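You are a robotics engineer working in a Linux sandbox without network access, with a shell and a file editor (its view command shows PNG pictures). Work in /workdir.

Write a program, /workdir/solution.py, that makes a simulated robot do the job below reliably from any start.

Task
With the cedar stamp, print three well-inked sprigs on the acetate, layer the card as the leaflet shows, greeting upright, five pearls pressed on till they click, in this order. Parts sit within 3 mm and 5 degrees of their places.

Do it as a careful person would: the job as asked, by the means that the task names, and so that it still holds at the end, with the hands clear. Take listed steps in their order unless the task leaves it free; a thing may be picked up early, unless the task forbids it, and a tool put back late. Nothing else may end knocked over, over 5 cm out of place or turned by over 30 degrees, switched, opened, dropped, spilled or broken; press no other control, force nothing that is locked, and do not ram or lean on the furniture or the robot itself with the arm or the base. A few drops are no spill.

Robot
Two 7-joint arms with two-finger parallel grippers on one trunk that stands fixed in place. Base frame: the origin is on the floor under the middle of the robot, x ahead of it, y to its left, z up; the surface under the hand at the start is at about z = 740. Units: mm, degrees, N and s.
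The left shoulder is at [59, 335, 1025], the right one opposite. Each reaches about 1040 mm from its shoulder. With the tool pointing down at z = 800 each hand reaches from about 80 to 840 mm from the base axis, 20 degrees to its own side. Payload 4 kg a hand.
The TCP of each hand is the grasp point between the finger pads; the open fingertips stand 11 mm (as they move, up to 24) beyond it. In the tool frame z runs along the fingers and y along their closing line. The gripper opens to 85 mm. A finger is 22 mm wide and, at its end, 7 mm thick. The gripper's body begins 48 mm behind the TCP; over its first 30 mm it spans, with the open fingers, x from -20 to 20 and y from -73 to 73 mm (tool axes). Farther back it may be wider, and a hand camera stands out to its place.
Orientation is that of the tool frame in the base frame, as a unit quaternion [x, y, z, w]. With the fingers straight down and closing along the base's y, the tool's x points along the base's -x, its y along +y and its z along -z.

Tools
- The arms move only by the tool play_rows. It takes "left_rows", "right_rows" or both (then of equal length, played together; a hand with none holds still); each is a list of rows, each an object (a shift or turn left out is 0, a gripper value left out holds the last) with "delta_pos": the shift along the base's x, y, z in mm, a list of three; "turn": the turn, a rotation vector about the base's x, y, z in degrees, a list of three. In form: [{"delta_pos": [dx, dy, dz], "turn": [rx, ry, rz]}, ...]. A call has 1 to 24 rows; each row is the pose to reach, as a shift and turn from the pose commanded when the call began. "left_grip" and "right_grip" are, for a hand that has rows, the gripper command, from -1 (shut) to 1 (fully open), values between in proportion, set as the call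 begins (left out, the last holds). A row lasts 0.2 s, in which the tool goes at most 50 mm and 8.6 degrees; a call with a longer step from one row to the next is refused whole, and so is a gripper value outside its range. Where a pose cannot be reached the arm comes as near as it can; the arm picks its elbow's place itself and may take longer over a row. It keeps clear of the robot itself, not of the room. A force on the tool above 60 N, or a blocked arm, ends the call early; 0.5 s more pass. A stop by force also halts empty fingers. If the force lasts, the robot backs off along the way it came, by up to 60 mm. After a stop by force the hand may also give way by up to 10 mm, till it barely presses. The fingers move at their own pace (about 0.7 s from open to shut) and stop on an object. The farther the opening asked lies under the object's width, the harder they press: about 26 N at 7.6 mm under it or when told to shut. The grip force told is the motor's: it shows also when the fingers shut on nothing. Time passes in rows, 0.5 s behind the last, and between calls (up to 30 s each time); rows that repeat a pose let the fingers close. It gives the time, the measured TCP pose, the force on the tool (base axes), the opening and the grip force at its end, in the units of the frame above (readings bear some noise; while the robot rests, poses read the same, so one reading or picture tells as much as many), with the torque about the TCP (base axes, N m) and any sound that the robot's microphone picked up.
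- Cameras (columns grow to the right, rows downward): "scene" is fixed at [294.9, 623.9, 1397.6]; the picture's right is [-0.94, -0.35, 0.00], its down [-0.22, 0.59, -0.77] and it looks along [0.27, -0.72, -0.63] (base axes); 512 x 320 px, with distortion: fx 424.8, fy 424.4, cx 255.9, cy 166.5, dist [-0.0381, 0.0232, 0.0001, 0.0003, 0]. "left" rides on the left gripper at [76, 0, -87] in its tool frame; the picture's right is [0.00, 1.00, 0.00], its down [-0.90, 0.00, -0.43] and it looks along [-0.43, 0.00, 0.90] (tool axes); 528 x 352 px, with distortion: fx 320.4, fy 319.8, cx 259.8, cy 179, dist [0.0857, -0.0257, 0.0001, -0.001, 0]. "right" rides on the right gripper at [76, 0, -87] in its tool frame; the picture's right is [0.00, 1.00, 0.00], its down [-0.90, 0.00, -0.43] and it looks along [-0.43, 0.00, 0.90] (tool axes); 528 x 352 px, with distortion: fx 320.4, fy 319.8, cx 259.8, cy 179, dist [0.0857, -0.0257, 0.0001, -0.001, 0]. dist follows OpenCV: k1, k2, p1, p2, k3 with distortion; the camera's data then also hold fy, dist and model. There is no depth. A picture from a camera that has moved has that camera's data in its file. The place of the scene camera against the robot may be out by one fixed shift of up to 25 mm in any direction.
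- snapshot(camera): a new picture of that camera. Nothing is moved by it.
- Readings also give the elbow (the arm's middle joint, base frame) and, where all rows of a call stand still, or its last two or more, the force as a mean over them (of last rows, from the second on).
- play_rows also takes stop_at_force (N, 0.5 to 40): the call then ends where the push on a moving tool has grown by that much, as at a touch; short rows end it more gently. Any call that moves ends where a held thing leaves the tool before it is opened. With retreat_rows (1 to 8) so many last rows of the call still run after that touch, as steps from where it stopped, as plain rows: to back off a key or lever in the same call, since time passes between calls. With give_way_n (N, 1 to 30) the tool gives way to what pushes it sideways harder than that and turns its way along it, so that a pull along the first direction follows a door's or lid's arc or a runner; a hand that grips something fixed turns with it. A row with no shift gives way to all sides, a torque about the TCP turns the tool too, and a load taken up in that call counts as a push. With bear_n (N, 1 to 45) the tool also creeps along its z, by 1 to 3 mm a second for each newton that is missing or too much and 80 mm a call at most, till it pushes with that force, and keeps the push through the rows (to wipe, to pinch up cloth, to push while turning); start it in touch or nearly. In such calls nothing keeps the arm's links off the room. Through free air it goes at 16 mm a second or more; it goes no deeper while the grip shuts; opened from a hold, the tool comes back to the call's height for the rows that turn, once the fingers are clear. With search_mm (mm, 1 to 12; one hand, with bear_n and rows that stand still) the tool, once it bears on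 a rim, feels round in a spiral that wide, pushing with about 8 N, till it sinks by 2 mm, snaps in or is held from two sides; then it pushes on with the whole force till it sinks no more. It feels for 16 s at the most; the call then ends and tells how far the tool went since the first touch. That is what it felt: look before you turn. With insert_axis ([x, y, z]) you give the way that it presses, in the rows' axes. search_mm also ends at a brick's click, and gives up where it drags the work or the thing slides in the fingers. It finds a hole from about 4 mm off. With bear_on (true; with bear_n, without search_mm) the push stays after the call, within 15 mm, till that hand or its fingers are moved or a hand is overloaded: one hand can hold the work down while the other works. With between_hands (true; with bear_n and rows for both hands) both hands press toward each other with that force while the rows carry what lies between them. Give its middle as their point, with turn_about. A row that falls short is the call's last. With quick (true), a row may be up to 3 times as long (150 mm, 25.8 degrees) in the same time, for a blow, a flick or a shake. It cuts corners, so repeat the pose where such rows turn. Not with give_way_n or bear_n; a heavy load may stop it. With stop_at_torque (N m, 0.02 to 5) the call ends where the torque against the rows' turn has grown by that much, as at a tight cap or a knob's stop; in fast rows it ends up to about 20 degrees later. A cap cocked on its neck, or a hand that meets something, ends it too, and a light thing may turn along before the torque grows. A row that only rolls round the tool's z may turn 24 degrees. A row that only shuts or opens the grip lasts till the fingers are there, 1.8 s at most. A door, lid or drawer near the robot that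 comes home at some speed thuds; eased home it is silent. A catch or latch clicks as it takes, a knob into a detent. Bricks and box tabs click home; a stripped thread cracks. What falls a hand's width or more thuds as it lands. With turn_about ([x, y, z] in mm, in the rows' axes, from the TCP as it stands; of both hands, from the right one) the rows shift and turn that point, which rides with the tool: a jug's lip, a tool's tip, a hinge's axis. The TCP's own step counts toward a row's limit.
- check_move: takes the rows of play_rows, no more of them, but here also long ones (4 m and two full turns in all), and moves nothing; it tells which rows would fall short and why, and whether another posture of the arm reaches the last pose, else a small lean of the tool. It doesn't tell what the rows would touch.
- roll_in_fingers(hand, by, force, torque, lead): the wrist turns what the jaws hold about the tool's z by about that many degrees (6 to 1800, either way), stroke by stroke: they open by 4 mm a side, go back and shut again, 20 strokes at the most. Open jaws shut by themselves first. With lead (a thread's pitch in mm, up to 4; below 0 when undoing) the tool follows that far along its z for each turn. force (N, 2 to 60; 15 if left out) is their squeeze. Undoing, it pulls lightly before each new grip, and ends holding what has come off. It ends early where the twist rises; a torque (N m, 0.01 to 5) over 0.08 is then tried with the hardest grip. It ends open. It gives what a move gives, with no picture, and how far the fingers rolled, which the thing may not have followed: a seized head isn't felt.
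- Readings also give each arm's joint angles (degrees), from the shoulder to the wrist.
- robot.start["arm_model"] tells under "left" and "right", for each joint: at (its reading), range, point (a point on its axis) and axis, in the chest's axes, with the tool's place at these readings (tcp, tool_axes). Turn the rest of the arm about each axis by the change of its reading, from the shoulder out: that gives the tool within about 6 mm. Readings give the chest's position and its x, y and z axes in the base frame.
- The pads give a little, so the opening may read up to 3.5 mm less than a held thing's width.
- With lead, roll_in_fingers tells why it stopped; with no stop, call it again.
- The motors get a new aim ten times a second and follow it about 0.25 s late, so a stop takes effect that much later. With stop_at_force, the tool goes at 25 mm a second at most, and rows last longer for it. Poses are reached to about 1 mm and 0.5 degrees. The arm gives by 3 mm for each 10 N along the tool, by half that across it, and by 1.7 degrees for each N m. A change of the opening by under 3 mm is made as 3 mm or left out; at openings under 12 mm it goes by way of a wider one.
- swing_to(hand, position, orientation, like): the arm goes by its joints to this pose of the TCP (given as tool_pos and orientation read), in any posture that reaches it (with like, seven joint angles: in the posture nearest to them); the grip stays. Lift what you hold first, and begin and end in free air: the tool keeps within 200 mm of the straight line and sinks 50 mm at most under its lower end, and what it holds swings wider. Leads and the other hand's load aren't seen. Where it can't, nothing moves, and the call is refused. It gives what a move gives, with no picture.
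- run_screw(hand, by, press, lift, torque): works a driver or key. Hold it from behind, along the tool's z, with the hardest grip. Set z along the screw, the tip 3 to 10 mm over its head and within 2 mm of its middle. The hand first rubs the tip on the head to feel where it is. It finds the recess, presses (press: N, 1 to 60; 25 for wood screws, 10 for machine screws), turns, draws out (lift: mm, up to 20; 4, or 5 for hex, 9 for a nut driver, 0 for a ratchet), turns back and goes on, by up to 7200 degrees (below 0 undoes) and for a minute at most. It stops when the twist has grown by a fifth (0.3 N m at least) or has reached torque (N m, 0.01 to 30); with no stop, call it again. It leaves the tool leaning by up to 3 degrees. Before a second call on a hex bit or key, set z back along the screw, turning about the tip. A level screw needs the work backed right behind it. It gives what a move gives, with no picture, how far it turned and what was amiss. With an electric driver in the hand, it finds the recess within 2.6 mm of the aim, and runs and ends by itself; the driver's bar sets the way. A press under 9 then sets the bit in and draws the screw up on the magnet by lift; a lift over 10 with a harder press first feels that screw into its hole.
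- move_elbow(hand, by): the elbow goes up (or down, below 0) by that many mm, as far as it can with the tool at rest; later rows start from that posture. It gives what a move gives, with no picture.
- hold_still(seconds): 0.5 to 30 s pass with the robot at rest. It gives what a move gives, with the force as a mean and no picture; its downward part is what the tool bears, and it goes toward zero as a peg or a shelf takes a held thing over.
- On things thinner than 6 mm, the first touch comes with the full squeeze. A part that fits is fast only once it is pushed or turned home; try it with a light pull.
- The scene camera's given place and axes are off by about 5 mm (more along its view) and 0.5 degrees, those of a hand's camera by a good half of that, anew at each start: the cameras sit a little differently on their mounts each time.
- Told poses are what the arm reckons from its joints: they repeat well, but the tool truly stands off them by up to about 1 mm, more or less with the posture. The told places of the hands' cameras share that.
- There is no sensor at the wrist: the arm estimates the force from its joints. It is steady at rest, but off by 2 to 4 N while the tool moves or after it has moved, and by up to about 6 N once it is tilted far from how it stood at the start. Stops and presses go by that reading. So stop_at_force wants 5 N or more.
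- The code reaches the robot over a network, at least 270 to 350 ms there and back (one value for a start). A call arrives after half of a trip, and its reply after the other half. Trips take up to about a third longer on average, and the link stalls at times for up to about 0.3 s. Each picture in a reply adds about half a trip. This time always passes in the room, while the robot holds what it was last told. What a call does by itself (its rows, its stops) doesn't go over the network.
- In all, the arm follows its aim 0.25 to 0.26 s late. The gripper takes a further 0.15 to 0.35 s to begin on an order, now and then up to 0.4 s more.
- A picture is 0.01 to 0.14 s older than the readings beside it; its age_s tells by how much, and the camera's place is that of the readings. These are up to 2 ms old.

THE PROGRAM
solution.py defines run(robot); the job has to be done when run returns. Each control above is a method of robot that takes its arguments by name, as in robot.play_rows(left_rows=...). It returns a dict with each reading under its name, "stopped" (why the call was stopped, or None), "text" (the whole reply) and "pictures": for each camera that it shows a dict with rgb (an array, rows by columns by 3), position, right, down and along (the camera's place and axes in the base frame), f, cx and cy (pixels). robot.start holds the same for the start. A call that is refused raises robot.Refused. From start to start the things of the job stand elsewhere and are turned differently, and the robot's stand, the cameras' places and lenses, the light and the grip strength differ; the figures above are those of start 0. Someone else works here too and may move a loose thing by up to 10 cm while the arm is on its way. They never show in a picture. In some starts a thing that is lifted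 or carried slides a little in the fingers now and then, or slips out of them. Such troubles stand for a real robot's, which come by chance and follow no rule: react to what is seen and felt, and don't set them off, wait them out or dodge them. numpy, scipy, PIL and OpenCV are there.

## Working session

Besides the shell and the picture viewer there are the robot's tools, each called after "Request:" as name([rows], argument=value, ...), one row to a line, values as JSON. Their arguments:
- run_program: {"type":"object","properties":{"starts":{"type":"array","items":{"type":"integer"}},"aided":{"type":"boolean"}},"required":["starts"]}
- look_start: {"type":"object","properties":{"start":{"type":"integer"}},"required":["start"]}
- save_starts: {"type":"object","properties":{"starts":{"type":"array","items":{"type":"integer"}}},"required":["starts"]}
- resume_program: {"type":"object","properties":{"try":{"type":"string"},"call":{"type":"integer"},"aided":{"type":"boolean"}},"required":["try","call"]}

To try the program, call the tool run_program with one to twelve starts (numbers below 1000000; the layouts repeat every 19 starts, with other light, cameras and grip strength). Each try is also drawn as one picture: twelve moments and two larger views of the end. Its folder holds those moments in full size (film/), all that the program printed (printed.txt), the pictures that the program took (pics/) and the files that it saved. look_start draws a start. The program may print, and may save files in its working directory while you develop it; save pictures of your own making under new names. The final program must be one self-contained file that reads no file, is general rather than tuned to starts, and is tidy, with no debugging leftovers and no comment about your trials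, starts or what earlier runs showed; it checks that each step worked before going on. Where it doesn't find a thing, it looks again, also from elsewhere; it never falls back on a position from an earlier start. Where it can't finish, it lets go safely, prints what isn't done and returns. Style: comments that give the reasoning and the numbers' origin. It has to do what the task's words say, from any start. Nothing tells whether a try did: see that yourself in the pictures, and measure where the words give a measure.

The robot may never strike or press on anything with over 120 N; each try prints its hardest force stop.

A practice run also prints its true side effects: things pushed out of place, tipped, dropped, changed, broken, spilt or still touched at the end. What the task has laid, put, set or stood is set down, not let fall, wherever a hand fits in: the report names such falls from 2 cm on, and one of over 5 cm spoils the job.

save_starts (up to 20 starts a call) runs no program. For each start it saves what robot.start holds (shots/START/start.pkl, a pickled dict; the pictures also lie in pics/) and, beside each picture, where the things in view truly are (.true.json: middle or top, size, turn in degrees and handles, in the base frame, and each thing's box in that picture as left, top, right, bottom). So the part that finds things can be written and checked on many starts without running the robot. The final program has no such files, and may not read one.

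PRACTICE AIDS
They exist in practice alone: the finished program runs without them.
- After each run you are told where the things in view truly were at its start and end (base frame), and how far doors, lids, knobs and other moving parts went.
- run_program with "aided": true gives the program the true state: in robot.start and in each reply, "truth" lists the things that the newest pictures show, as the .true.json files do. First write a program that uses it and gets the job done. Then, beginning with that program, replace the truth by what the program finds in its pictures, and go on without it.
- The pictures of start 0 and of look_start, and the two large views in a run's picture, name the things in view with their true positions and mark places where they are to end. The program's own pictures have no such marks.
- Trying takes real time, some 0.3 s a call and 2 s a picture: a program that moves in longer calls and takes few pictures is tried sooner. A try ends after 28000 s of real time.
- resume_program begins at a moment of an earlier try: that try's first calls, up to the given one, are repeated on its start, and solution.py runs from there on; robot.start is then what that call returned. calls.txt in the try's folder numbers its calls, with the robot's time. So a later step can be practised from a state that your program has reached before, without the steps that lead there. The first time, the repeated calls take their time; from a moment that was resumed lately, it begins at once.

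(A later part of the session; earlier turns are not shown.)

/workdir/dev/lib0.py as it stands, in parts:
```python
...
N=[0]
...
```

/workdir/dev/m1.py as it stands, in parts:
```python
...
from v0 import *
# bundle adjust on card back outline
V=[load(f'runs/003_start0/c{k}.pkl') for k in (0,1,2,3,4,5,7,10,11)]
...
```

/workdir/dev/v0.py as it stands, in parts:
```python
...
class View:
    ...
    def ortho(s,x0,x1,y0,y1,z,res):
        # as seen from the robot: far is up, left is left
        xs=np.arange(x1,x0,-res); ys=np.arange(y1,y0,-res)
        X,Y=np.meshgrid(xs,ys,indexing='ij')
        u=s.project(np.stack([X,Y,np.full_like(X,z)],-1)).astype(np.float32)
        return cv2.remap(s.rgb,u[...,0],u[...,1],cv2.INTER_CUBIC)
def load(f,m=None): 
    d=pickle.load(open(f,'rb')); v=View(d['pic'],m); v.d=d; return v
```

View /workdir/pics/a.png

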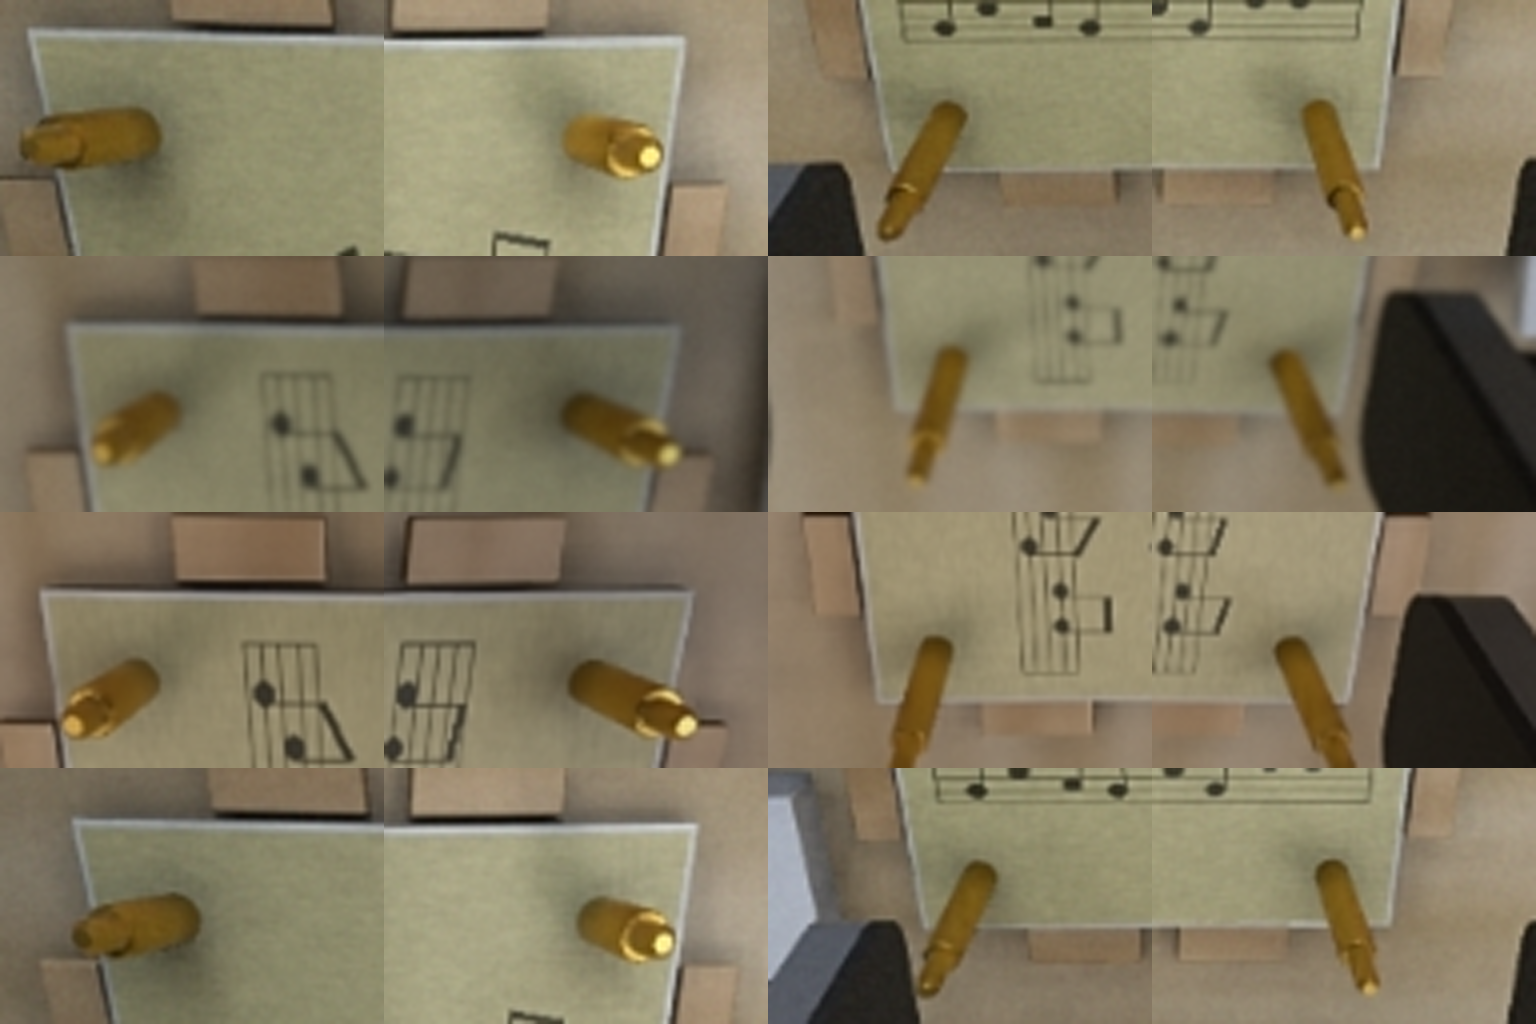

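```bash
cd /workdir && cat > dev/z2.py <<'E'
import sys; sys.path.insert(0,'dev')
from v0 import *
out=[]
v=load('runs/010_start2/rcard1.pkl'); a=v.ortho(475,515,-10,130,759,0.125)
v=load('runs/003_start0/c0.pkl'); 
b=load('runs/008_start0/holly_pre.pkl').ortho(722,762,-160,-20,759,0.125)
c=load('runs/008_start0/greeting_pre.pkl').ortho(475,515,-160,-20,759,0.125)
s=[load(f).ortho(645,695,140,190,770,0.125) for f in ('runs/004_start0/held.pkl',)]
M=np.vstack([a,b,c])[...,::-1]
cv2.imwrite('pics/a.png',M)
E
python dev/z2.py; python - <<'E'
import pickle,glob
for f in sorted(glob.glob('/workdir/runs/010_start*/lov0.pkl')):
    d=pickle.load(open(f,'rb')); print(f,d['pic']['position'],d['pic']['along'],d['pic']['f'],d['truth'] is None)
for s in (0,1,2,3,7):
    d=pickle.load(open(f'/workdir/shots/{s}/start.pkl','rb')); p=d['pictures']['left']; print(p['position']-d['left_tool_pos'],p['along'],p['f'],p['dist'],d['left_orientation'],d['chest position'])
E
```

```text
/workdir/runs/010_start18/lov0.pkl [ 620.   125.7 1067.6] [ 0.0032  0.4258 -0.9048] 320.4 False
/workdir/runs/010_start2/lov0.pkl [ 620.9  123.1 1066.6] [ 0.0017  0.4302 -0.9028] 320.4 False
/workdir/runs/010_start6/lov0.pkl [ 619.9  124.3 1066.6] [-0.0014  0.4321 -0.9018] 320.4 False
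[-76.4   0.6  86.1] [ 4.326e-01  4.000e-04 -9.017e-01] 320.4 [ 0.0857 -0.0257  0.0001 -0.001   0.    ] [0.0, 1.0, 0.0, 0.002] [-0.0, -0.1, 1024.9]
[-77.2  -0.7  86.1] [ 4.314e-01  5.000e-04 -9.021e-01] 320.4 [ 0.0857 -0.0257  0.0001 -0.001   0.    ] [0.001, 1.0, 0.001, 0.0] [-0.1, -0.0, 1024.9]
[-75.7   0.   86.5] [ 0.4305 -0.0027 -0.9026] 320.4 [ 0.0857 -0.0257  0.0001 -0.001   0.    ] [0.0, 1.0, -0.001, 0.0] [0.1, -0.2, 1024.8]
[-75.7   0.4  86.4] [ 0.4305 -0.0013 -0.9026] 320.4 [ 0.0857 -0.0257  0.0001 -0.001   0.    ] [0.001, 1.0, 0.0, 0.0] [-0.1, 0.0, 1025.0]
[-75.6   0.2  86.9] [ 4.301e-01 -2.000e-04 -9.027e-01] 320.4 [ 0.0857 -0.0257  0.0001 -0.001   0.    ] [0.001, 1.0, 0.001, -0.001] [0.0, -0.1, 1024.8]
```

View /workdir/pics/a.png

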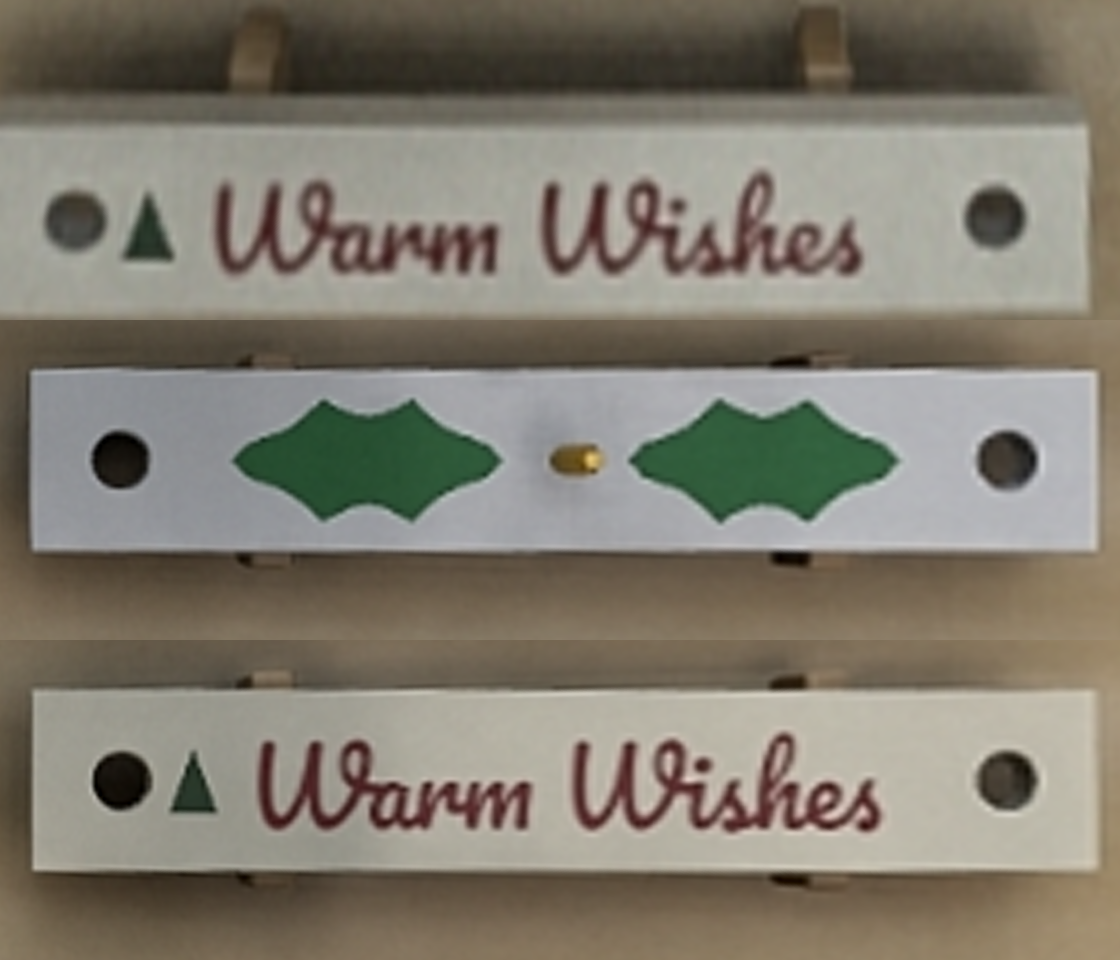

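```bash
mkdir -p /workdir/src && cd /workdir && cat > src/a.py <<'E'
"""Window card: stamp three sprigs, stack the layers on the pegs, press five pearls on.

Everything is found with the hand cameras. A colour template gives a thing's rough
place, and its known outline, fitted to the picture's edges, gives its pose. The holes
leave under 1 mm of play round the pegs, so a held layer and the card are measured in
one picture, where most errors of camera and arm cancel.

Units are mm, degrees and N. A pose is a 4 x 4 matrix in the base frame. A thing's own
frame has its origin in the middle of its top face, x towards the card's upper edge,
y to the card's left and z up.
"""
import itertools
from dataclasses import dataclass

import cv2
import numpy as np
from scipy.ndimage import gaussian_filter1d, median_filter
from scipy.spatial.transform import Rotation

inv = np.linalg.inv
norm = np.linalg.norm


class Trouble(Exception):
    """A step could not be done; the text says why."""


# ---------------------------------------------------------------- poses

def pose(x=0.0, y=0.0, z=0.0, yaw=0.0, pitch=0.0, roll=0.0):
    matrix = np.eye(4)
    matrix[:3, :3] = Rotation.from_euler("ZYX", [yaw, pitch, roll], degrees=True).as_matrix()
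    matrix[:3, 3] = x, y, z
    return matrix


def from_vector(vector):
    """The pose for a shift and a rotation vector."""
    matrix = np.eye(4)
    matrix[:3, :3] = cv2.Rodrigues(np.radians(np.asarray(vector[3:6], float)))[0]
    matrix[:3, 3] = vector[:3]
    return matrix


def to_vector(matrix):
    return np.r_[matrix[:3, 3], Rotation.from_matrix(matrix[:3, :3]).as_rotvec(degrees=True)]


def carry(frame, points):
    """Points given in a frame, in that frame's parent."""
    return np.asarray(points, float) @ frame[:3, :3].T + frame[:3, 3]


def shifted(frame, x=0.0, y=0.0, z=0.0):
    """A pose moved along the base's axes."""
    return pose(x, y, z) @ frame


def wrap(angle):
    return (angle + 180) % 360 - 180


def yaw_of(frame):
    return np.degrees(np.arctan2(frame[1, 0], frame[0, 0]))


def tilt_of(frame):
    return np.degrees(np.arccos(np.clip(frame[2, 2], -1, 1)))


def levelled(frame, z=None):
    return pose(frame[0, 3], frame[1, 3], frame[2, 3] if z is None else z, yaw_of(frame))


def gap(first, second):
    """How far two poses are apart: (mm, degrees)."""
    vector = to_vector(inv(first) @ second)
    return norm(vector[:3]), norm(vector[3:])


def grid(half_x, half_y, step, z=0.0):
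    """Points of a plane, as rows along x and columns along y, centred on the origin."""
    xs, ys = (np.arange(-int(half / step), int(half / step) + 1) * step for half in (half_x, half_y))
    x, y = np.meshgrid(xs, ys, indexing="ij")
    return np.dstack([x, y, np.full(x.shape, z)])


def in_box(points, x, y, half_x, half_y):
    return (abs(points[..., 0] - x) <= half_x) & (abs(points[..., 1] - y) <= half_y)


def least_squares(misfit, prior, start, noise, rounds=4):
    """Gauss-Newton. Misfits well beyond the noise lose their weight; priors never do.

    The errors along an outline are far from independent, so however many samples there
    are, they count as 30.
    """
    def both(x):
        return np.r_[misfit(x) / noise, prior(x)]

    x = np.array(start, float)
    count = len(misfit(x))
    for _ in range(rounds):
        errors = both(x)
        slopes = np.array([both(x + 0.02 * axis) - errors for axis in np.eye(len(x))]).T / 0.02
        weights = np.ones(len(errors))
        weights[:count] = min(1, 30 / max(count, 1)) / (1 + (errors[:count] / 2) ** 2) ** 2
        weighted = slopes.T * weights
        x -= np.linalg.solve(weighted @ slopes, weighted @ errors)
    return x

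E
cat > src/b.py <<'E'

# ---------------------------------------------------------------- pictures

def tip_length(opening):
    """How far the fingertips stand beyond the TCP; they swing back as they open."""
    return np.interp(opening, [0, 20, 30, 42.5, 60, 85.3], [23.9, 24, 23.5, 22.2, 18.7, 10.8])


class Camera:
    """A hand camera: how it really sits on its hand, and how it sees the board's wood."""

    def __init__(self, data, tool):
        self.on_tool = inv(tool) @ self.told_pose(data)
        self.error = np.zeros(6)
        self.wood = None

    @staticmethod
    def told_pose(data):
        frame = pose(*data["position"])
        axes = np.array([data["right"], data["down"], data["along"]]).T
        frame[:3, :3] = Rotation.from_matrix(axes).as_matrix()
        return frame

    def learn_wood(self, pictures):
        """The commonest warm colour is the board. Colours taken against it hold in any light."""
        logs = np.concatenate([picture.logs[picture.clear > 0] for picture in pictures])
        warm = logs[(logs[:, 0] > logs[:, 1]) & (logs[:, 1] > logs[:, 2] + 0.05) & (logs[:, 1] > 4)]
        if len(warm) < 1000:
            raise Trouble("the board is not in view")
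        hues = -np.diff(warm, axis=1)
        counts, *bins = np.histogram2d(*hues.T, bins=40, range=[[0, 0.8], [0, 0.8]])
        peak = np.unravel_index(cv2.GaussianBlur(counts, (0, 0), 1.5).argmax(), counts.shape)
        near = norm(hues - [edges[k] + 0.01 for edges, k in zip(bins, peak)], axis=1) < 0.06
        self.wood = np.median(warm[near], axis=0)


class Picture:
    """One picture, looked up by points in space. The hand's own fingers count as unseen."""

    def __init__(self, data, camera, opening):
        self.camera = camera
        self.told = camera.told_pose(data)
        self.tool = self.told @ inv(camera.on_tool)
        self.focal = np.array([data["f"], data.get("fy", data["f"])])
        self.centre = np.array([data["cx"], data["cy"]])
        self.lens = data.get("dist", np.zeros(5))
        self.rgb = cv2.GaussianBlur(data["rgb"].astype(np.float32), (0, 0), 0.6)
        self.logs = np.log(self.rgb + 4)
        self.clear = self.without_fingers(opening)

    @property
    def eye(self):
        return self.told @ from_vector(self.camera.error)

    def project(self, points, eye=None):
        eye = self.eye if eye is None else eye
        x, y, depth = np.moveaxis((np.asarray(points, float) - eye[:3, 3]) @ eye[:3, :3], -1, 0)
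        x, y = x / np.maximum(depth, 1), y / np.maximum(depth, 1)
        k1, k2, p1, p2, k3 = self.lens
        r = np.minimum(x * x + y * y, 2)  # the lens polynomial folds back outside the picture
        bulge = 1 + r * (k1 + r * (k2 + r * k3))
        return np.stack([x * bulge + 2 * p1 * x * y + p2 * (r + 2 * x * x),
                         y * bulge + 2 * p2 * x * y + p1 * (r + 2 * y * y)], -1) * self.focal + self.centre

    def without_fingers(self, opening):
        """Mask of the pixels that show neither a finger nor the picture's rim."""
        clear = np.zeros(self.rgb.shape[:2], np.uint8)
        clear[2:-2, 2:-2] = 1
        inner, tip = opening / 2 - 0.5, tip_length(opening)
        # Cross-sections (half width in x, y from, y to, z) of pad, knuckle and link, plus 1 mm.
        pad = [(12, inner, inner + 9, tip + 1), (12, inner, inner + 15, tip - 5),
               (12, inner, inner + 15, tip - 39)]
        link = [(15, inner + 3, inner + 24, tip - 39), (21, 8 + inner / 4, 52 + inner / 2, -52)]
        for side, sections in itertools.product((-1, 1), (pad, link)):
            corners = [(x, side * y, z) for half, *ys, z in sections for x in (-half, half) for y in ys]
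            pixels = self.project(carry(self.tool, corners))
            cv2.fillConvexPoly(clear, cv2.convexHull(np.round(pixels).astype(np.int32)), 0)
        return clear

    def at(self, image, pixels):
        """An image of this picture's size, read at any array of pixel positions."""
        rows = np.clip(pixels, -50, 5000).astype(np.float32).reshape(pixels.shape[0], -1, 2)
        values = cv2.remap(image, rows, None, cv2.INTER_LINEAR)
        return values.reshape(pixels.shape[:-1] + image.shape[2:])

    def colours(self, points):
        """(lightness, red over green, green over blue) as logarithms against the wood, and
        whether each point is in view."""
        pixels = self.project(points)
        logs = self.at(self.logs, pixels) - self.camera.wood
        return np.concatenate([logs.mean(-1, keepdims=True), -np.diff(logs)], -1), self.at(self.clear, pixels) > 0

E
cat > dev/t0.py <<'E'
import sys,pickle,glob,types,time
import numpy as np, cv2
np.set_printoptions(suppress=True,precision=2,linewidth=170)
import os
def build(parts='abcdefg'):
    src=''.join(open(f'/workdir/src/{p}.py').read() for p in parts if os.path.exists(f'/workdir/src/{p}.py'))
    m=types.ModuleType('S'); sys.modules['S']=m; open('/tmp/S.py','w').write(src); exec(compile(src,'/tmp/S.py','exec'),m.__dict__); return m
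S=build()
from scipy.spatial.transform import Rotation as Rot
def toolpose(o,h):
    T=S.pose(*o[h+'_tool_pos']); T[:3,:3]=Rot.from_quat(o[h+'_orientation']).as_matrix(); return T
def camera(h,start=0):
    d=pickle.load(open(f'/workdir/shots/{start%19}/start.pkl','rb'))
    return S.Camera(d['pictures'][h],toolpose(d,h))
def pic(f,cam,w=85.3):
    d=pickle.load(open(f,'rb')); p=S.Picture(d['pic'],cam,w); p.raw=d['pic']['rgb']; p.truth=d['truth']; return p
def mont(ims,cols,out='/workdir/pics/a.png'):
    h=max(i.shape[0] for i in ims); w=max(i.shape[1] for i in ims)
    M=np.zeros((h*((len(ims)+cols-1)//cols),w*cols,3),np.uint8)
    for k,i in enumerate(ims): M[k//cols*h:k//cols*h+i.shape[0],k%cols*w:k%cols*w+i.shape[1]]=i
    cv2.imwrite(out,M[...,::-1])
E
cat > dev/t1.py <<'E'
from t0 import *
ims=[]
for f,h,w in (('010_start2/lshut','left',0),('010_start6/rshut','right',0),('009_start0/a_hover','left',16),('008_start0/gold_hover','right',20),('008_start0/green spacer_hover','right',30),('004_start0/held','left',36),('008_start0/red ribbon_hover','right',42),('008_start0/red ribbon_pre','right',56),('010_start2/rcard1','right',85.3)):
    p=pic(f'/workdir/runs/{f}.pkl',camera(h),w)
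    im=np.clip((p.raw/255.)**0.6*255,0,255).astype(np.uint8)
    cs,_=cv2.findContours(p.clear,cv2.RETR_LIST,cv2.CHAIN_APPROX_NONE); cv2.drawContours(im,cs,-1,(255,0,255),1); ims.append(im)
mont(ims,3)
E
cd dev && python t1.py
```

```text
(no output)
```

View /workdir/pics/a.png

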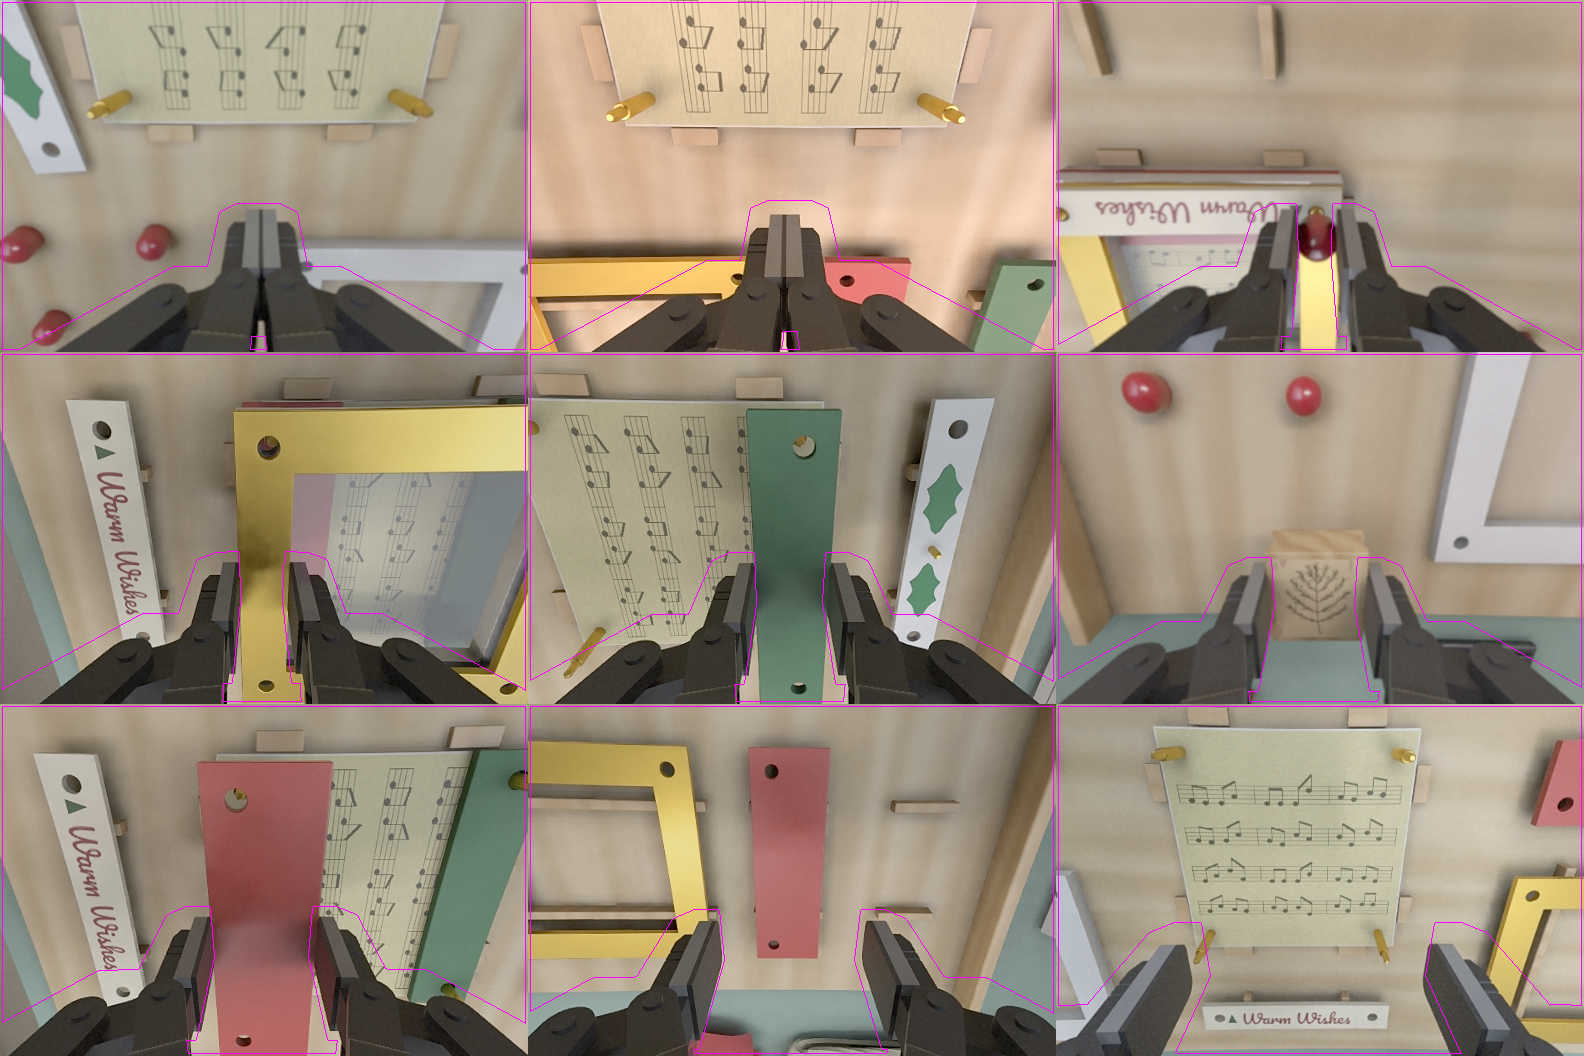

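```bash
cd /workdir && python - <<'E'
s=open('src/b.py').read()
s=s.replace("""        pad = [(12, inner, inner + 9, tip + 1), (12, inner, inner + 15, tip - 5),
               (12, inner, inner + 15, tip - 39)]
        link = [(15, inner + 3, inner + 24, tip - 39), (21, 8 + inner / 4, 52 + inner / 2, -52)]""","""        pad = [(10, inner, inner + 9, tip + 1), (12, inner, inner + 9, tip - 3),
               (9, inner, inner + 16, tip - 5), (12, inner, inner + 15, tip - 39)]
        link = [(13, inner + 3, inner + 24, tip - 41), (19, 8 + inner / 4, 52 + inner / 2, -52)]""")
open('src/b.py','w').write(s)
E
cat > src/c.py <<'E'

# ---------------------------------------------------------------- the things

# Sizes were measured in calibrated pictures, heights by touch.
BOARD_THICK, RAIL_HIGH, CARD_THICK = 6, 9, 5
PEGS = [(x, y) for x in (-56, 56) for y in (56, -56)]
PEG_RADIUS, HOLE_RADIUS = 3.0, 3.75
SHOULDER, PIN_TOP = 23, 31  # above the card: there a peg narrows to a pin, and the pin ends
PEARL_RADIUS, PEARL_HIGH = 8, 16

# Colours as ranges of (lightness, red over green, green over blue) against the wood.
GOLD = (-2, 2), (-0.2, 0.4), (0.3, 3)
RED = (-2, 1), (0.28, 3), (-1, 0.3)
GREEN = (-1.4, 0.2), (-1.5, -0.3), (-0.06, 0.6)
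WHITE = (-0.15, 2), (-0.22, 0.0), (-0.5, -0.07)
PAPER = (-0.5, 0.4), (-0.16, -0.035), (-0.01, 0.18)
DARK = (-4, -0.6), (-0.7, 0.1), (-0.6, 0.6)
UP = np.array([0.0, 0.0, 1.0])


def likeness(colours, ranges):
    """1 inside the ranges, 0 outside, with a soft border."""
    low, high = np.array(ranges).T
    return np.clip(0.5 + np.minimum(colours - low, high - colours) / [0.2, 0.05, 0.06], 0, 1).prod(-1)


# An outline is an array of samples, each (point, direction out of the material, tangent).

def box_outline(half_x, half_y, outward=1):
    samples = []
    for normal, far, half in (((1, 0, 0), half_x, half_y), ((0, 1, 0), half_y, half_x),
                              ((-1, 0, 0), half_x, half_y), ((0, -1, 0), half_y, half_x)):
        normal, tangent = np.array(normal), np.cross(UP, normal)
        for along in np.linspace(2 - half, half - 2, int(min(half, 20 + half / 4))):
            samples.append((far * normal + along * tangent, outward * normal, tangent))
    return np.array(samples, float)


def arc_outline(centre, radius, first, second, span, count, outward=1):
    """A circle's arc in the plane of two unit vectors, up to span degrees each side of the first."""
    angles = np.radians(np.linspace(-span, span, count))[:, None]
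    radial = np.cos(angles) * first + np.sin(angles) * second
    tangent = np.cos(angles) * second - np.sin(angles) * first
    return np.stack([centre + radius * radial, outward * radial, tangent], 1)


def post_outline(foot, radius, height, eye):
    """Both flanks and the foot of an upright cylinder, as an eye sees them."""
    toward = (eye - foot) * [1, 1, 0] + 1e-6
    toward /= norm(toward)
    side = np.cross(UP, toward)
    left, right = ([(foot + sign * radius * side + z * UP, sign * side, UP)
                    for z in np.linspace(1, height - 1, 8)] for sign in (1, -1))
    arc = arc_outline(foot, radius, toward if eye[2] > foot[2] else -toward, side, 80, 14)
    return np.concatenate([right[::-1], arc, left])


@dataclass(frozen=True)
class Slab:
    """A flat thing with a rectangular top."""
    name: str
    half_x: float
    half_y: float
    thick: float
    colour: tuple
    period: int           # the turn after which it looks the same
    holes: tuple = ()
    window: float = 0     # half the width of a frame's opening
    marks: tuple = ()     # patches (x, y, half x, half y, colour channel, least step from the plain face)

    def face(self, points, margin=0.0):
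        inside = in_box(points, 0, 0, self.half_x + margin, self.half_y + margin)
        return inside & ~in_box(points, 0, 0, self.window - margin, self.window - margin) if self.window else inside

    def outline(self, eye):
        pieces = [box_outline(self.half_x, self.half_y)]
        if self.window:
            pieces.append(box_outline(self.window, self.window, -1))
        pieces += [arc_outline((x, y, 0), HOLE_RADIUS, *np.eye(3)[:2], 171, 20, -1) for x, y in self.holes]
        return np.concatenate(pieces)


class Card(Slab):
    """The card back. Its paper hardly differs from the wood, so its pegs are its outline."""

    def outline(self, eye):
        return np.concatenate([post_outline(np.array([x, y, 0.0]), PEG_RADIUS, SHOULDER - 2, eye)
                               for x, y in PEGS])


class Pearl(Slab):
    """A cylinder under a half sphere."""

    def face(self, points, margin=0.0):
        return norm(points[..., :2], axis=-1) <= PEARL_RADIUS + margin

    def outline(self, eye):
        middle = -PEARL_RADIUS * UP
        ray = (middle - eye) / norm(middle - eye)
        crown = UP - ray[2] * ray + 1e-6
        crown /= norm(crown)
        return np.concatenate([post_outline(-PEARL_HIGH * UP, PEARL_RADIUS, PEARL_HIGH - PEARL_RADIUS, eye),
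                               arc_outline(middle, PEARL_RADIUS, crown, np.cross(ray, crown), 85, 18)])


def holes_at(x):
    return (x, 56), (x, -56)


CARD = Card("card back", 67.5, 67.5, CARD_THICK, PAPER, 90)
GREEN_BAND = Slab("green band", 15, 67.5, 5, GREEN, 360, holes_at(3.5))
RED_BAND = Slab("red band", 21, 67.5, 5, RED, 360, holes_at(-9.5))
WINDOW = Slab("acetate window", 67.5, 67.5, 9, WHITE, 90, tuple(PEGS), 47.5)
GOLD_FRAME = Slab("gold frame", 67.5, 67.5, 4, GOLD, 90, tuple(PEGS), 47.5)
HOLLY = Slab("holly band", 11.5, 67.5, 4, WHITE, 180, holes_at(0),
             marks=((0, 25, 3, 8, 1, -0.15), (0, -25, 3, 8, 1, -0.15)))  # two green leaves
GREETING = Slab("greeting band", 11.5, 67.5, 4, WHITE, 360, holes_at(0),
                marks=((-1, 47, 2, 1, 0, -0.2), (-2, 0, 4, 37, 1, 0.04)))  # dark tree on the left, red words
STAMP = Slab("stamp", 20, 18, 24, (), 360)
PAD = Slab("ink pad", 34, 48, 15, DARK, 180)
PEARL = Pearl("pearl", PEARL_RADIUS, PEARL_RADIUS, PEARL_HIGH, RED, 1)


# ---------------------------------------------------------------- fitting

def find_edges(picture, frame, shape, reach):
    """Where the picture has edges within reach mm of a shape's outline.

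    Returns the outline's points, their edge pixels, the edges' normals, and how many
    samples were in view. Of several edges, the one with the thing's own colour just
    inside it wins, which tells a top face's rim from its side's foot and its shadow.
    """
    outline = shape.outline(carry(inv(frame), picture.eye[:3, 3]))
    points, outward, tangent = carry(frame, outline[:, 0]), *np.moveaxis(outline[:, 1:] @ frame[:3, :3].T, 1, 0)
    pixels, inner = picture.project(points), picture.project(points - 2 * outward)
    normals = (picture.project(points + 0.1 * tangent) - pixels)[:, ::-1] * [1, -1]
    normals *= (np.sign((normals * (pixels - inner)).sum(1)) / (norm(normals, axis=1) + 1e-9))[:, None]
    width = max(2.0, reach * picture.focal[0] / norm(frame[:3, 3] - picture.eye[:3, 3]))
    steps = np.arange(-int(2 * width) - 6, int(2 * width) + 7) / 2
    tracks = pixels[:, None] + steps[:, None] * normals[:, None]
    clear = picture.at(picture.clear, tracks) > 0
    seen = clear[:, abs(steps) <= 2].all(1)
    if seen.sum() < 10:
        return outline[:0, 0], pixels[:0], normals[:0], 0
    tracks, clear, normals = tracks[seen], clear[seen], normals[seen]
    own = picture.at(picture.logs, inner[seen])
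    own = median_filter(own, (11, 1), mode="nearest") if reach < 2 else np.tile(np.median(own, 0), (len(own), 1))
    unlike = np.roll(picture.at(picture.logs, tracks), 5, axis=1) - own[:, None]
    unlike = (unlike.mean(2) / 0.35) ** 2 + (np.diff(unlike) ** 2).sum(2) / 0.15 ** 2
    slope = norm(gaussian_filter1d(picture.at(picture.rgb, tracks), 1.2, 1, order=1), axis=2)
    slope /= np.exp(own).mean(1, keepdims=True) + 30
    peak = (slope >= np.roll(slope, 1, 1)) & (slope > np.roll(slope, -1, 1)) & (slope > 0.012)  # over the grain
    score = peak * clear * (abs(steps) <= width) * np.sqrt(slope) * np.exp(-0.5 * (steps / width) ** 2)
    score *= 0.03 + np.exp(-0.5 * unlike)
    rows, best = np.arange(len(score)), score.argmax(1).clip(1, len(steps) - 2)
    before, at, after = (slope[rows, best + k] for k in (-1, 0, 1))
    between = np.clip((after - before) / (2 * (2 * at - before - after) + 1e-9), -0.5, 0.5) / 2
    found = score[rows, best] > 0
    hits = tracks[rows, best] + between[:, None] * normals
    return outline[seen, 0][found], hits[found], normals[found], int(seen.sum())


def edge_misfit(picture, frame, edges, eye=None):
    points, hits, normals, _ = edges
    return ((picture.project(carry(frame, points), eye) - hits) * normals).sum(1)


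@dataclass
class Fit:
    frame: np.ndarray
    match: float  # share of the features in view that lie where the pose says
    seen: float   # share of the features that is in view


def fit_outline(pictures, shape, guess, spread, reaches=(5, 3, 1.5, 1)):
    """The pose near a guess at which a shape's outline lies on the pictures' edges.

    spread is how far the guess may be out, along and about its own axes.
    """
    x, errors, seen = np.zeros(6), [], 0
    for reach in reaches:
        edges = [find_edges(picture, guess @ from_vector(x), shape, reach) for picture in pictures]
        seen = sum(found[3] for found in edges)
        if not seen:
            return Fit(guess, 0.0, 0.0)

        def misfit(x):
            frame = guess @ from_vector(x)
            return np.concatenate([edge_misfit(p, frame, found) for p, found in zip(pictures, edges)])

        x = least_squares(misfit, lambda x: x / spread, x, 0.5 * reach)
        errors = misfit(x)
    return Fit(guess @ from_vector(x), (abs(errors) < 0.9).sum() / seen, seen / len(pictures) / len(shape.outline(UP)))


def calibrate(pictures, card):
    """Finds a camera's mounting error from views of the pegs from several sides, and
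    returns the card's pose. The card's height is given, as the views cannot tell it
    from the camera's. The match is that of the worst view."""
    camera = pictures[0].camera

    def frame_of(x):
        return card @ pose(x[6], x[7], 0, x[8])

    x = np.r_[camera.error, 0, 0, 0]
    for reach in (4, 3, 2, 1.5, 1, 1):
        edges = [find_edges(picture, frame_of(x), CARD, reach) for picture in pictures]

        def misfits(x):
            return [edge_misfit(p, frame_of(x), found, p.told @ from_vector(x[:6])) for p, found in zip(pictures, edges)]

        x = least_squares(lambda x: np.concatenate(misfits(x)), lambda x: x / [4, 4, 4, 0.6, 0.6, 0.6, 9, 9, 9], x, 0.5 * reach)
        camera.error = x[:6]
    return Fit(frame_of(x), min((abs(e) < 1.5).sum() / max(found[3], 1) for e, found in zip(misfits(x), edges)), 1.0)
E
cat > dev/t2.py <<'E'
from t0 import *
def draw(p,shape,T,sc=1):
    im=np.clip((p.raw/255.)**0.8*255,0,255).astype(np.uint8); im=cv2.resize(im,None,fx=sc,fy=sc,interpolation=cv2.INTER_CUBIC)
    e=S.find_edges(p,T,shape,1); r=S.edge_misfit(p,T,e)
    for q in p.project(S.carry(T,shape.outline(S.carry(S.inv(T),p.eye[:3,3]))[:,0])): cv2.circle(im,tuple(np.round((q+.5)*sc-.5).astype(int).tolist()),0,(0,0,255),1)
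    for q,x in zip(e[1],r): cv2.circle(im,tuple(np.round((q+.5)*sc-.5).astype(int).tolist()),1 if sc>1 else 0,(0,255,0) if abs(x)<.9 else (255,0,255),-1)
    return im
def cal(st,h):
    cam=camera(h,st); n=h[0]; d=f'/workdir/runs/010_start{st}/{n}'
    cam.learn_wood([pic(d+f'ov{k}.pkl',cam) for k in (0,1)])
    ps=[pic(d+f'card{k}.pkl',cam) for k in range(4)]
    c=[t for t in ps[0].truth if 'card back' in t['name']][0]['centre']
    f=S.calibrate(ps,S.pose(c[0],c[1],751))
    return cam,ps,f
if __name__=='__main__':
  ims=[]
  for st in (2,6,18):
    for h in ('left','right'):
        t=time.time(); cam,ps,f=cal(st,h)
        print(st,h,'wood',np.exp(cam.wood),'err',cam.error,'card',S.to_vector(f.frame),round(f.match,2),round(time.time()-t,2))
        for p in ps:
            g=S.fit_outline([p],S.CARD,f.frame,np.array([3,3,1,.2,.2,2]),(2,1,1)); e=S.find_edges(p,g.frame,S.CARD,1); r=S.edge_misfit(p,g.frame,e)
            print('   ',S.to_vector(S.inv(f.frame)@g.frame),round(g.match,2),round(g.seen,2),'bias px',round(np.median(r),2),round(np.std(r),2))
        ims.append(draw(ps[0],S.CARD,f.frame))
  mont(ims,3)
E
cd dev && python t2.py
```

```text
2 left wood [144.04 130.42 106.83] err [-0.07  1.02 -1.08  0.06 -0.12 -0.04] card [620.55  59.42 751.     0.     0.    -0.2 ] 0.99 0.37
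    [ 0.05 -0.09 -0.04 -0.05  0.01  0.01] 1.0 1.0 bias px 0.2 0.24
    [-0.    0.06 -0.06 -0.07  0.04  0.01] 0.98 1.0 bias px 0.14 0.25
    [ 0.04  0.02 -0.17 -0.05  0.04  0.01] 1.0 1.0 bias px 0.15 0.24
    [-0.11  0.02  0.18 -0.04  0.02 -0.01] 1.0 1.0 bias px 0.23 0.21
2 right wood [148.92 136.84 113.96] err [ 0.9  -1.66  3.9   0.05  0.13  0.03] card [620.45  59.6  751.     0.     0.     0.06] 0.42 0.31
    [-0.07 -0.03  0.13 -0.02 -0.   -0.06] 0.99 0.93 bias px 0.07 0.22
    [ 0.02  0.15  0.5  -0.   -0.02 -0.01] 0.46 0.95 bias px 0.25 0.99
    [-0.24  0.3   1.02  0.12 -0.06  0.61] 0.35 1.0 bias px 0.33 1.0
    [ 0.05 -0.3  -0.3  -0.01  0.02  0.11] 0.49 1.0 bias px -0.07 0.89
6 left wood [148.41 128.77 105.39] err [-0.57 -1.7   4.99  0.38  0.2   0.13] card [619.27   9.25 751.     0.     0.    -0.13] 0.99 0.35
    [-0.06  0.    0.   -0.03  0.01 -0.  ] 0.99 0.99 bias px 0.07 0.18
    [ 0.05 -0.09 -0.16 -0.03 -0.01  0.  ] 0.97 0.98 bias px 0.07 0.26
    [-0.01  0.07 -0.03 -0.02 -0.02 -0.01] 0.97 0.98 bias px 0.08 0.25
    [-0.03 -0.01  0.22 -0.05 -0.03 -0.01] 0.99 0.97 bias px 0.06 0.18
6 right wood [205.91 159.28 124.69] err [ 1.1  -0.45  3.07  0.31  0.16  0.01] card [620.42  10.97 751.     0.     0.    -0.17] 0.99 0.36
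    [-0.09  0.   -0.11 -0.   -0.04 -0.  ] 0.97 0.98 bias px 0.04 0.26
    [ 0.09  0.13  0.08  0.    0.02 -0.01] 0.95 0.99 bias px 0.01 0.33
    [-0.02 -0.12 -0.09 -0.02 -0.01  0.02] 0.97 0.97 bias px 0.06 0.28
    [-0.02  0.04  0.12  0.01 -0.03 -0.02] 0.99 0.98 bias px 0.04 0.2
18 left wood [161.48 142.59 116.43] err [-1.01  2.   -2.74 -0.15 -0.01 -0.  ] card [619.76  60.21 751.     0.     0.     0.06] 0.99 0.38
    [ 0.07  0.15  0.1  -0.    0.05  0.03] 0.99 1.0 bias px 0.07 0.19
    [-0.05 -0.07 -0.1  -0.    0.    0.02] 0.98 1.0 bias px 0.05 0.22
    [ 0.    0.08 -0.08  0.01  0.01 -0.01] 0.97 1.0 bias px 0.08 0.24
    [-0.03 -0.13  0.04  0.    0.03 -0.06] 0.98 1.0 bias px 0.1 0.23
18 right wood [155.92 142.63 119.6 ] err [-0.13 -0.28 -1.41 -0.17  0.13  0.08] card [621.35  61.36 751.     0.     0.    -0.13] 0.35 0.34
    [ 0.06 -0.05  0.1  -0.09 -0.02  0.05] 0.99 0.98 bias px 0.04 0.2
    [-0.07 -0.18 -0.65  0.01 -0.06 -0.66] 0.43 0.97 bias px -0.03 1.14
    [ 0.75 -0.32  0.55 -0.07 -0.04  0.15] 0.39 1.0 bias px 0.29 0.98
    [-0.19  0.56 -0.08  0.01 -0.05 -0.2 ] 0.42 1.0 bias px 0.01 0.99
```

```bash
cd /workdir/dev && cat > t3.py <<'E'
from t2 import *
ims=[]
for st in (2,18):
    cam,ps,f=cal(st,'right'); cam.error=np.zeros(6)
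    for p in ps:
        g=S.fit_outline([p],S.CARD,f.frame,np.array([9,9,9,2,2,5]),(5,3,2,1,1)); 
        print(S.to_vector(g.frame),round(g.match,2),p.tool[:3,3],[ (t['centre'],t['yaw']) for t in p.truth if 'card back' in t['name']])
        ims.append(draw(p,S.CARD,g.frame))
mont(ims[:6],3)
E
python t3.py; grep -n "^r go" ../runs/010_start2/printed.txt | head -8
```

```text
[621.74  59.56 755.49   0.01  -0.13  -0.02] 0.99 [607.29  50.12 849.63] [([620.0, 60.0, 764.0], -90.0)]
[621.57  58.92 759.45  -0.11  -0.88   0.88] 0.42 [607.79  47.3  850.92] [([620.0, 60.0, 764.0], -90.0)]
[620.22  60.88 749.47   0.7   -0.17  -0.1 ] 0.44 [610.2   47.78 849.87] [([620.0, 60.0, 764.0], -90.0)]
[621.63  57.65 751.2   -0.4   -1.2    2.22] 0.43 [609.75  49.68 849.62] [([620.0, 60.0, 764.0], -90.0)]
[621.72  61.6  749.82  -0.43  -0.22  -0.08] 0.99 [609.48  48.42 849.37] [([620.0, 60.0, 764.0], -90.0)]
[621.89  61.71 750.37   1.12   0.49  -1.44] 0.53 [611.8   47.42 850.12] [([620.0, 60.0, 764.0], -90.0)]
[621.62  63.28 755.98  -0.04   0.53   0.53] 0.56 [611.38  49.72 849.99] [([620.0, 60.0, 764.0], -90.0)]
[620.06  63.19 755.1   -1.91   1.18  -0.5 ] 0.5 [610.38  50.58 850.19] [([620.0, 60.0, 764.0], -90.0)]
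23:r go [ 620. -200.  980.] [-90.   0.   0.] -> [ 620.2 -199.5  979.6] [-89.84   0.08  -0.41] F [-1.6  0.6  0.4] w 85.2 0.1 t 69.9 
24:r go [ 640. -150.  980.] [-180.  -10.    0.] -> [ 640.1 -150.6  980. ] [179.91  -9.87   0.34] F [-1.8 -1.1  2.2] w 85.2 0.0 t 73.8 
25:r go [610.  50. 850.] [-270.    0.    0.] -> [609.8  50.7 849.5] [89.84 -0.08  0.24] F [-0.9 -1.7  1.4] w 85.2 0.0 t 78.0 
27:r go [610.  50. 850.] [-180.    0.    0.] -> [610.1  49.6 851.1] [-179.77   -0.23    0.  ] F [-0.5  0.2  0.9] w 85.2 0.1 t 82.0 
29:r go [610.  50. 850.] [-90.   0.   0.] -> [610.   50.  850.1] [-90.16   0.08  -0.08] F [-0.2  0.6  1.5] w 85.2 0.1 t 86.0 
31:r go [610.  50. 850.] [0. 0. 0.] -> [609.5  49.9 849.2] [-0.    0.23  0.11] F [-1.7  0.   1.2] w 85.2 0.1 t 90.1 
33:r go [620. -45. 800.] [-90.   0.   0.] -> [620.6 -44.8 800.8] [-89.84  -0.08  -0.08] F [-0.2 -0.1  1.7] w 0.0 18.3 t 94.6 
34:r go [620. -45. 775.] [-90.   0.   0.] -> [619.6 -45.4 774.7] [-90.16  -0.08  -0.08] F [-1.3 -1.2  0.1] w 0.0 17.8 t 96.3 
```

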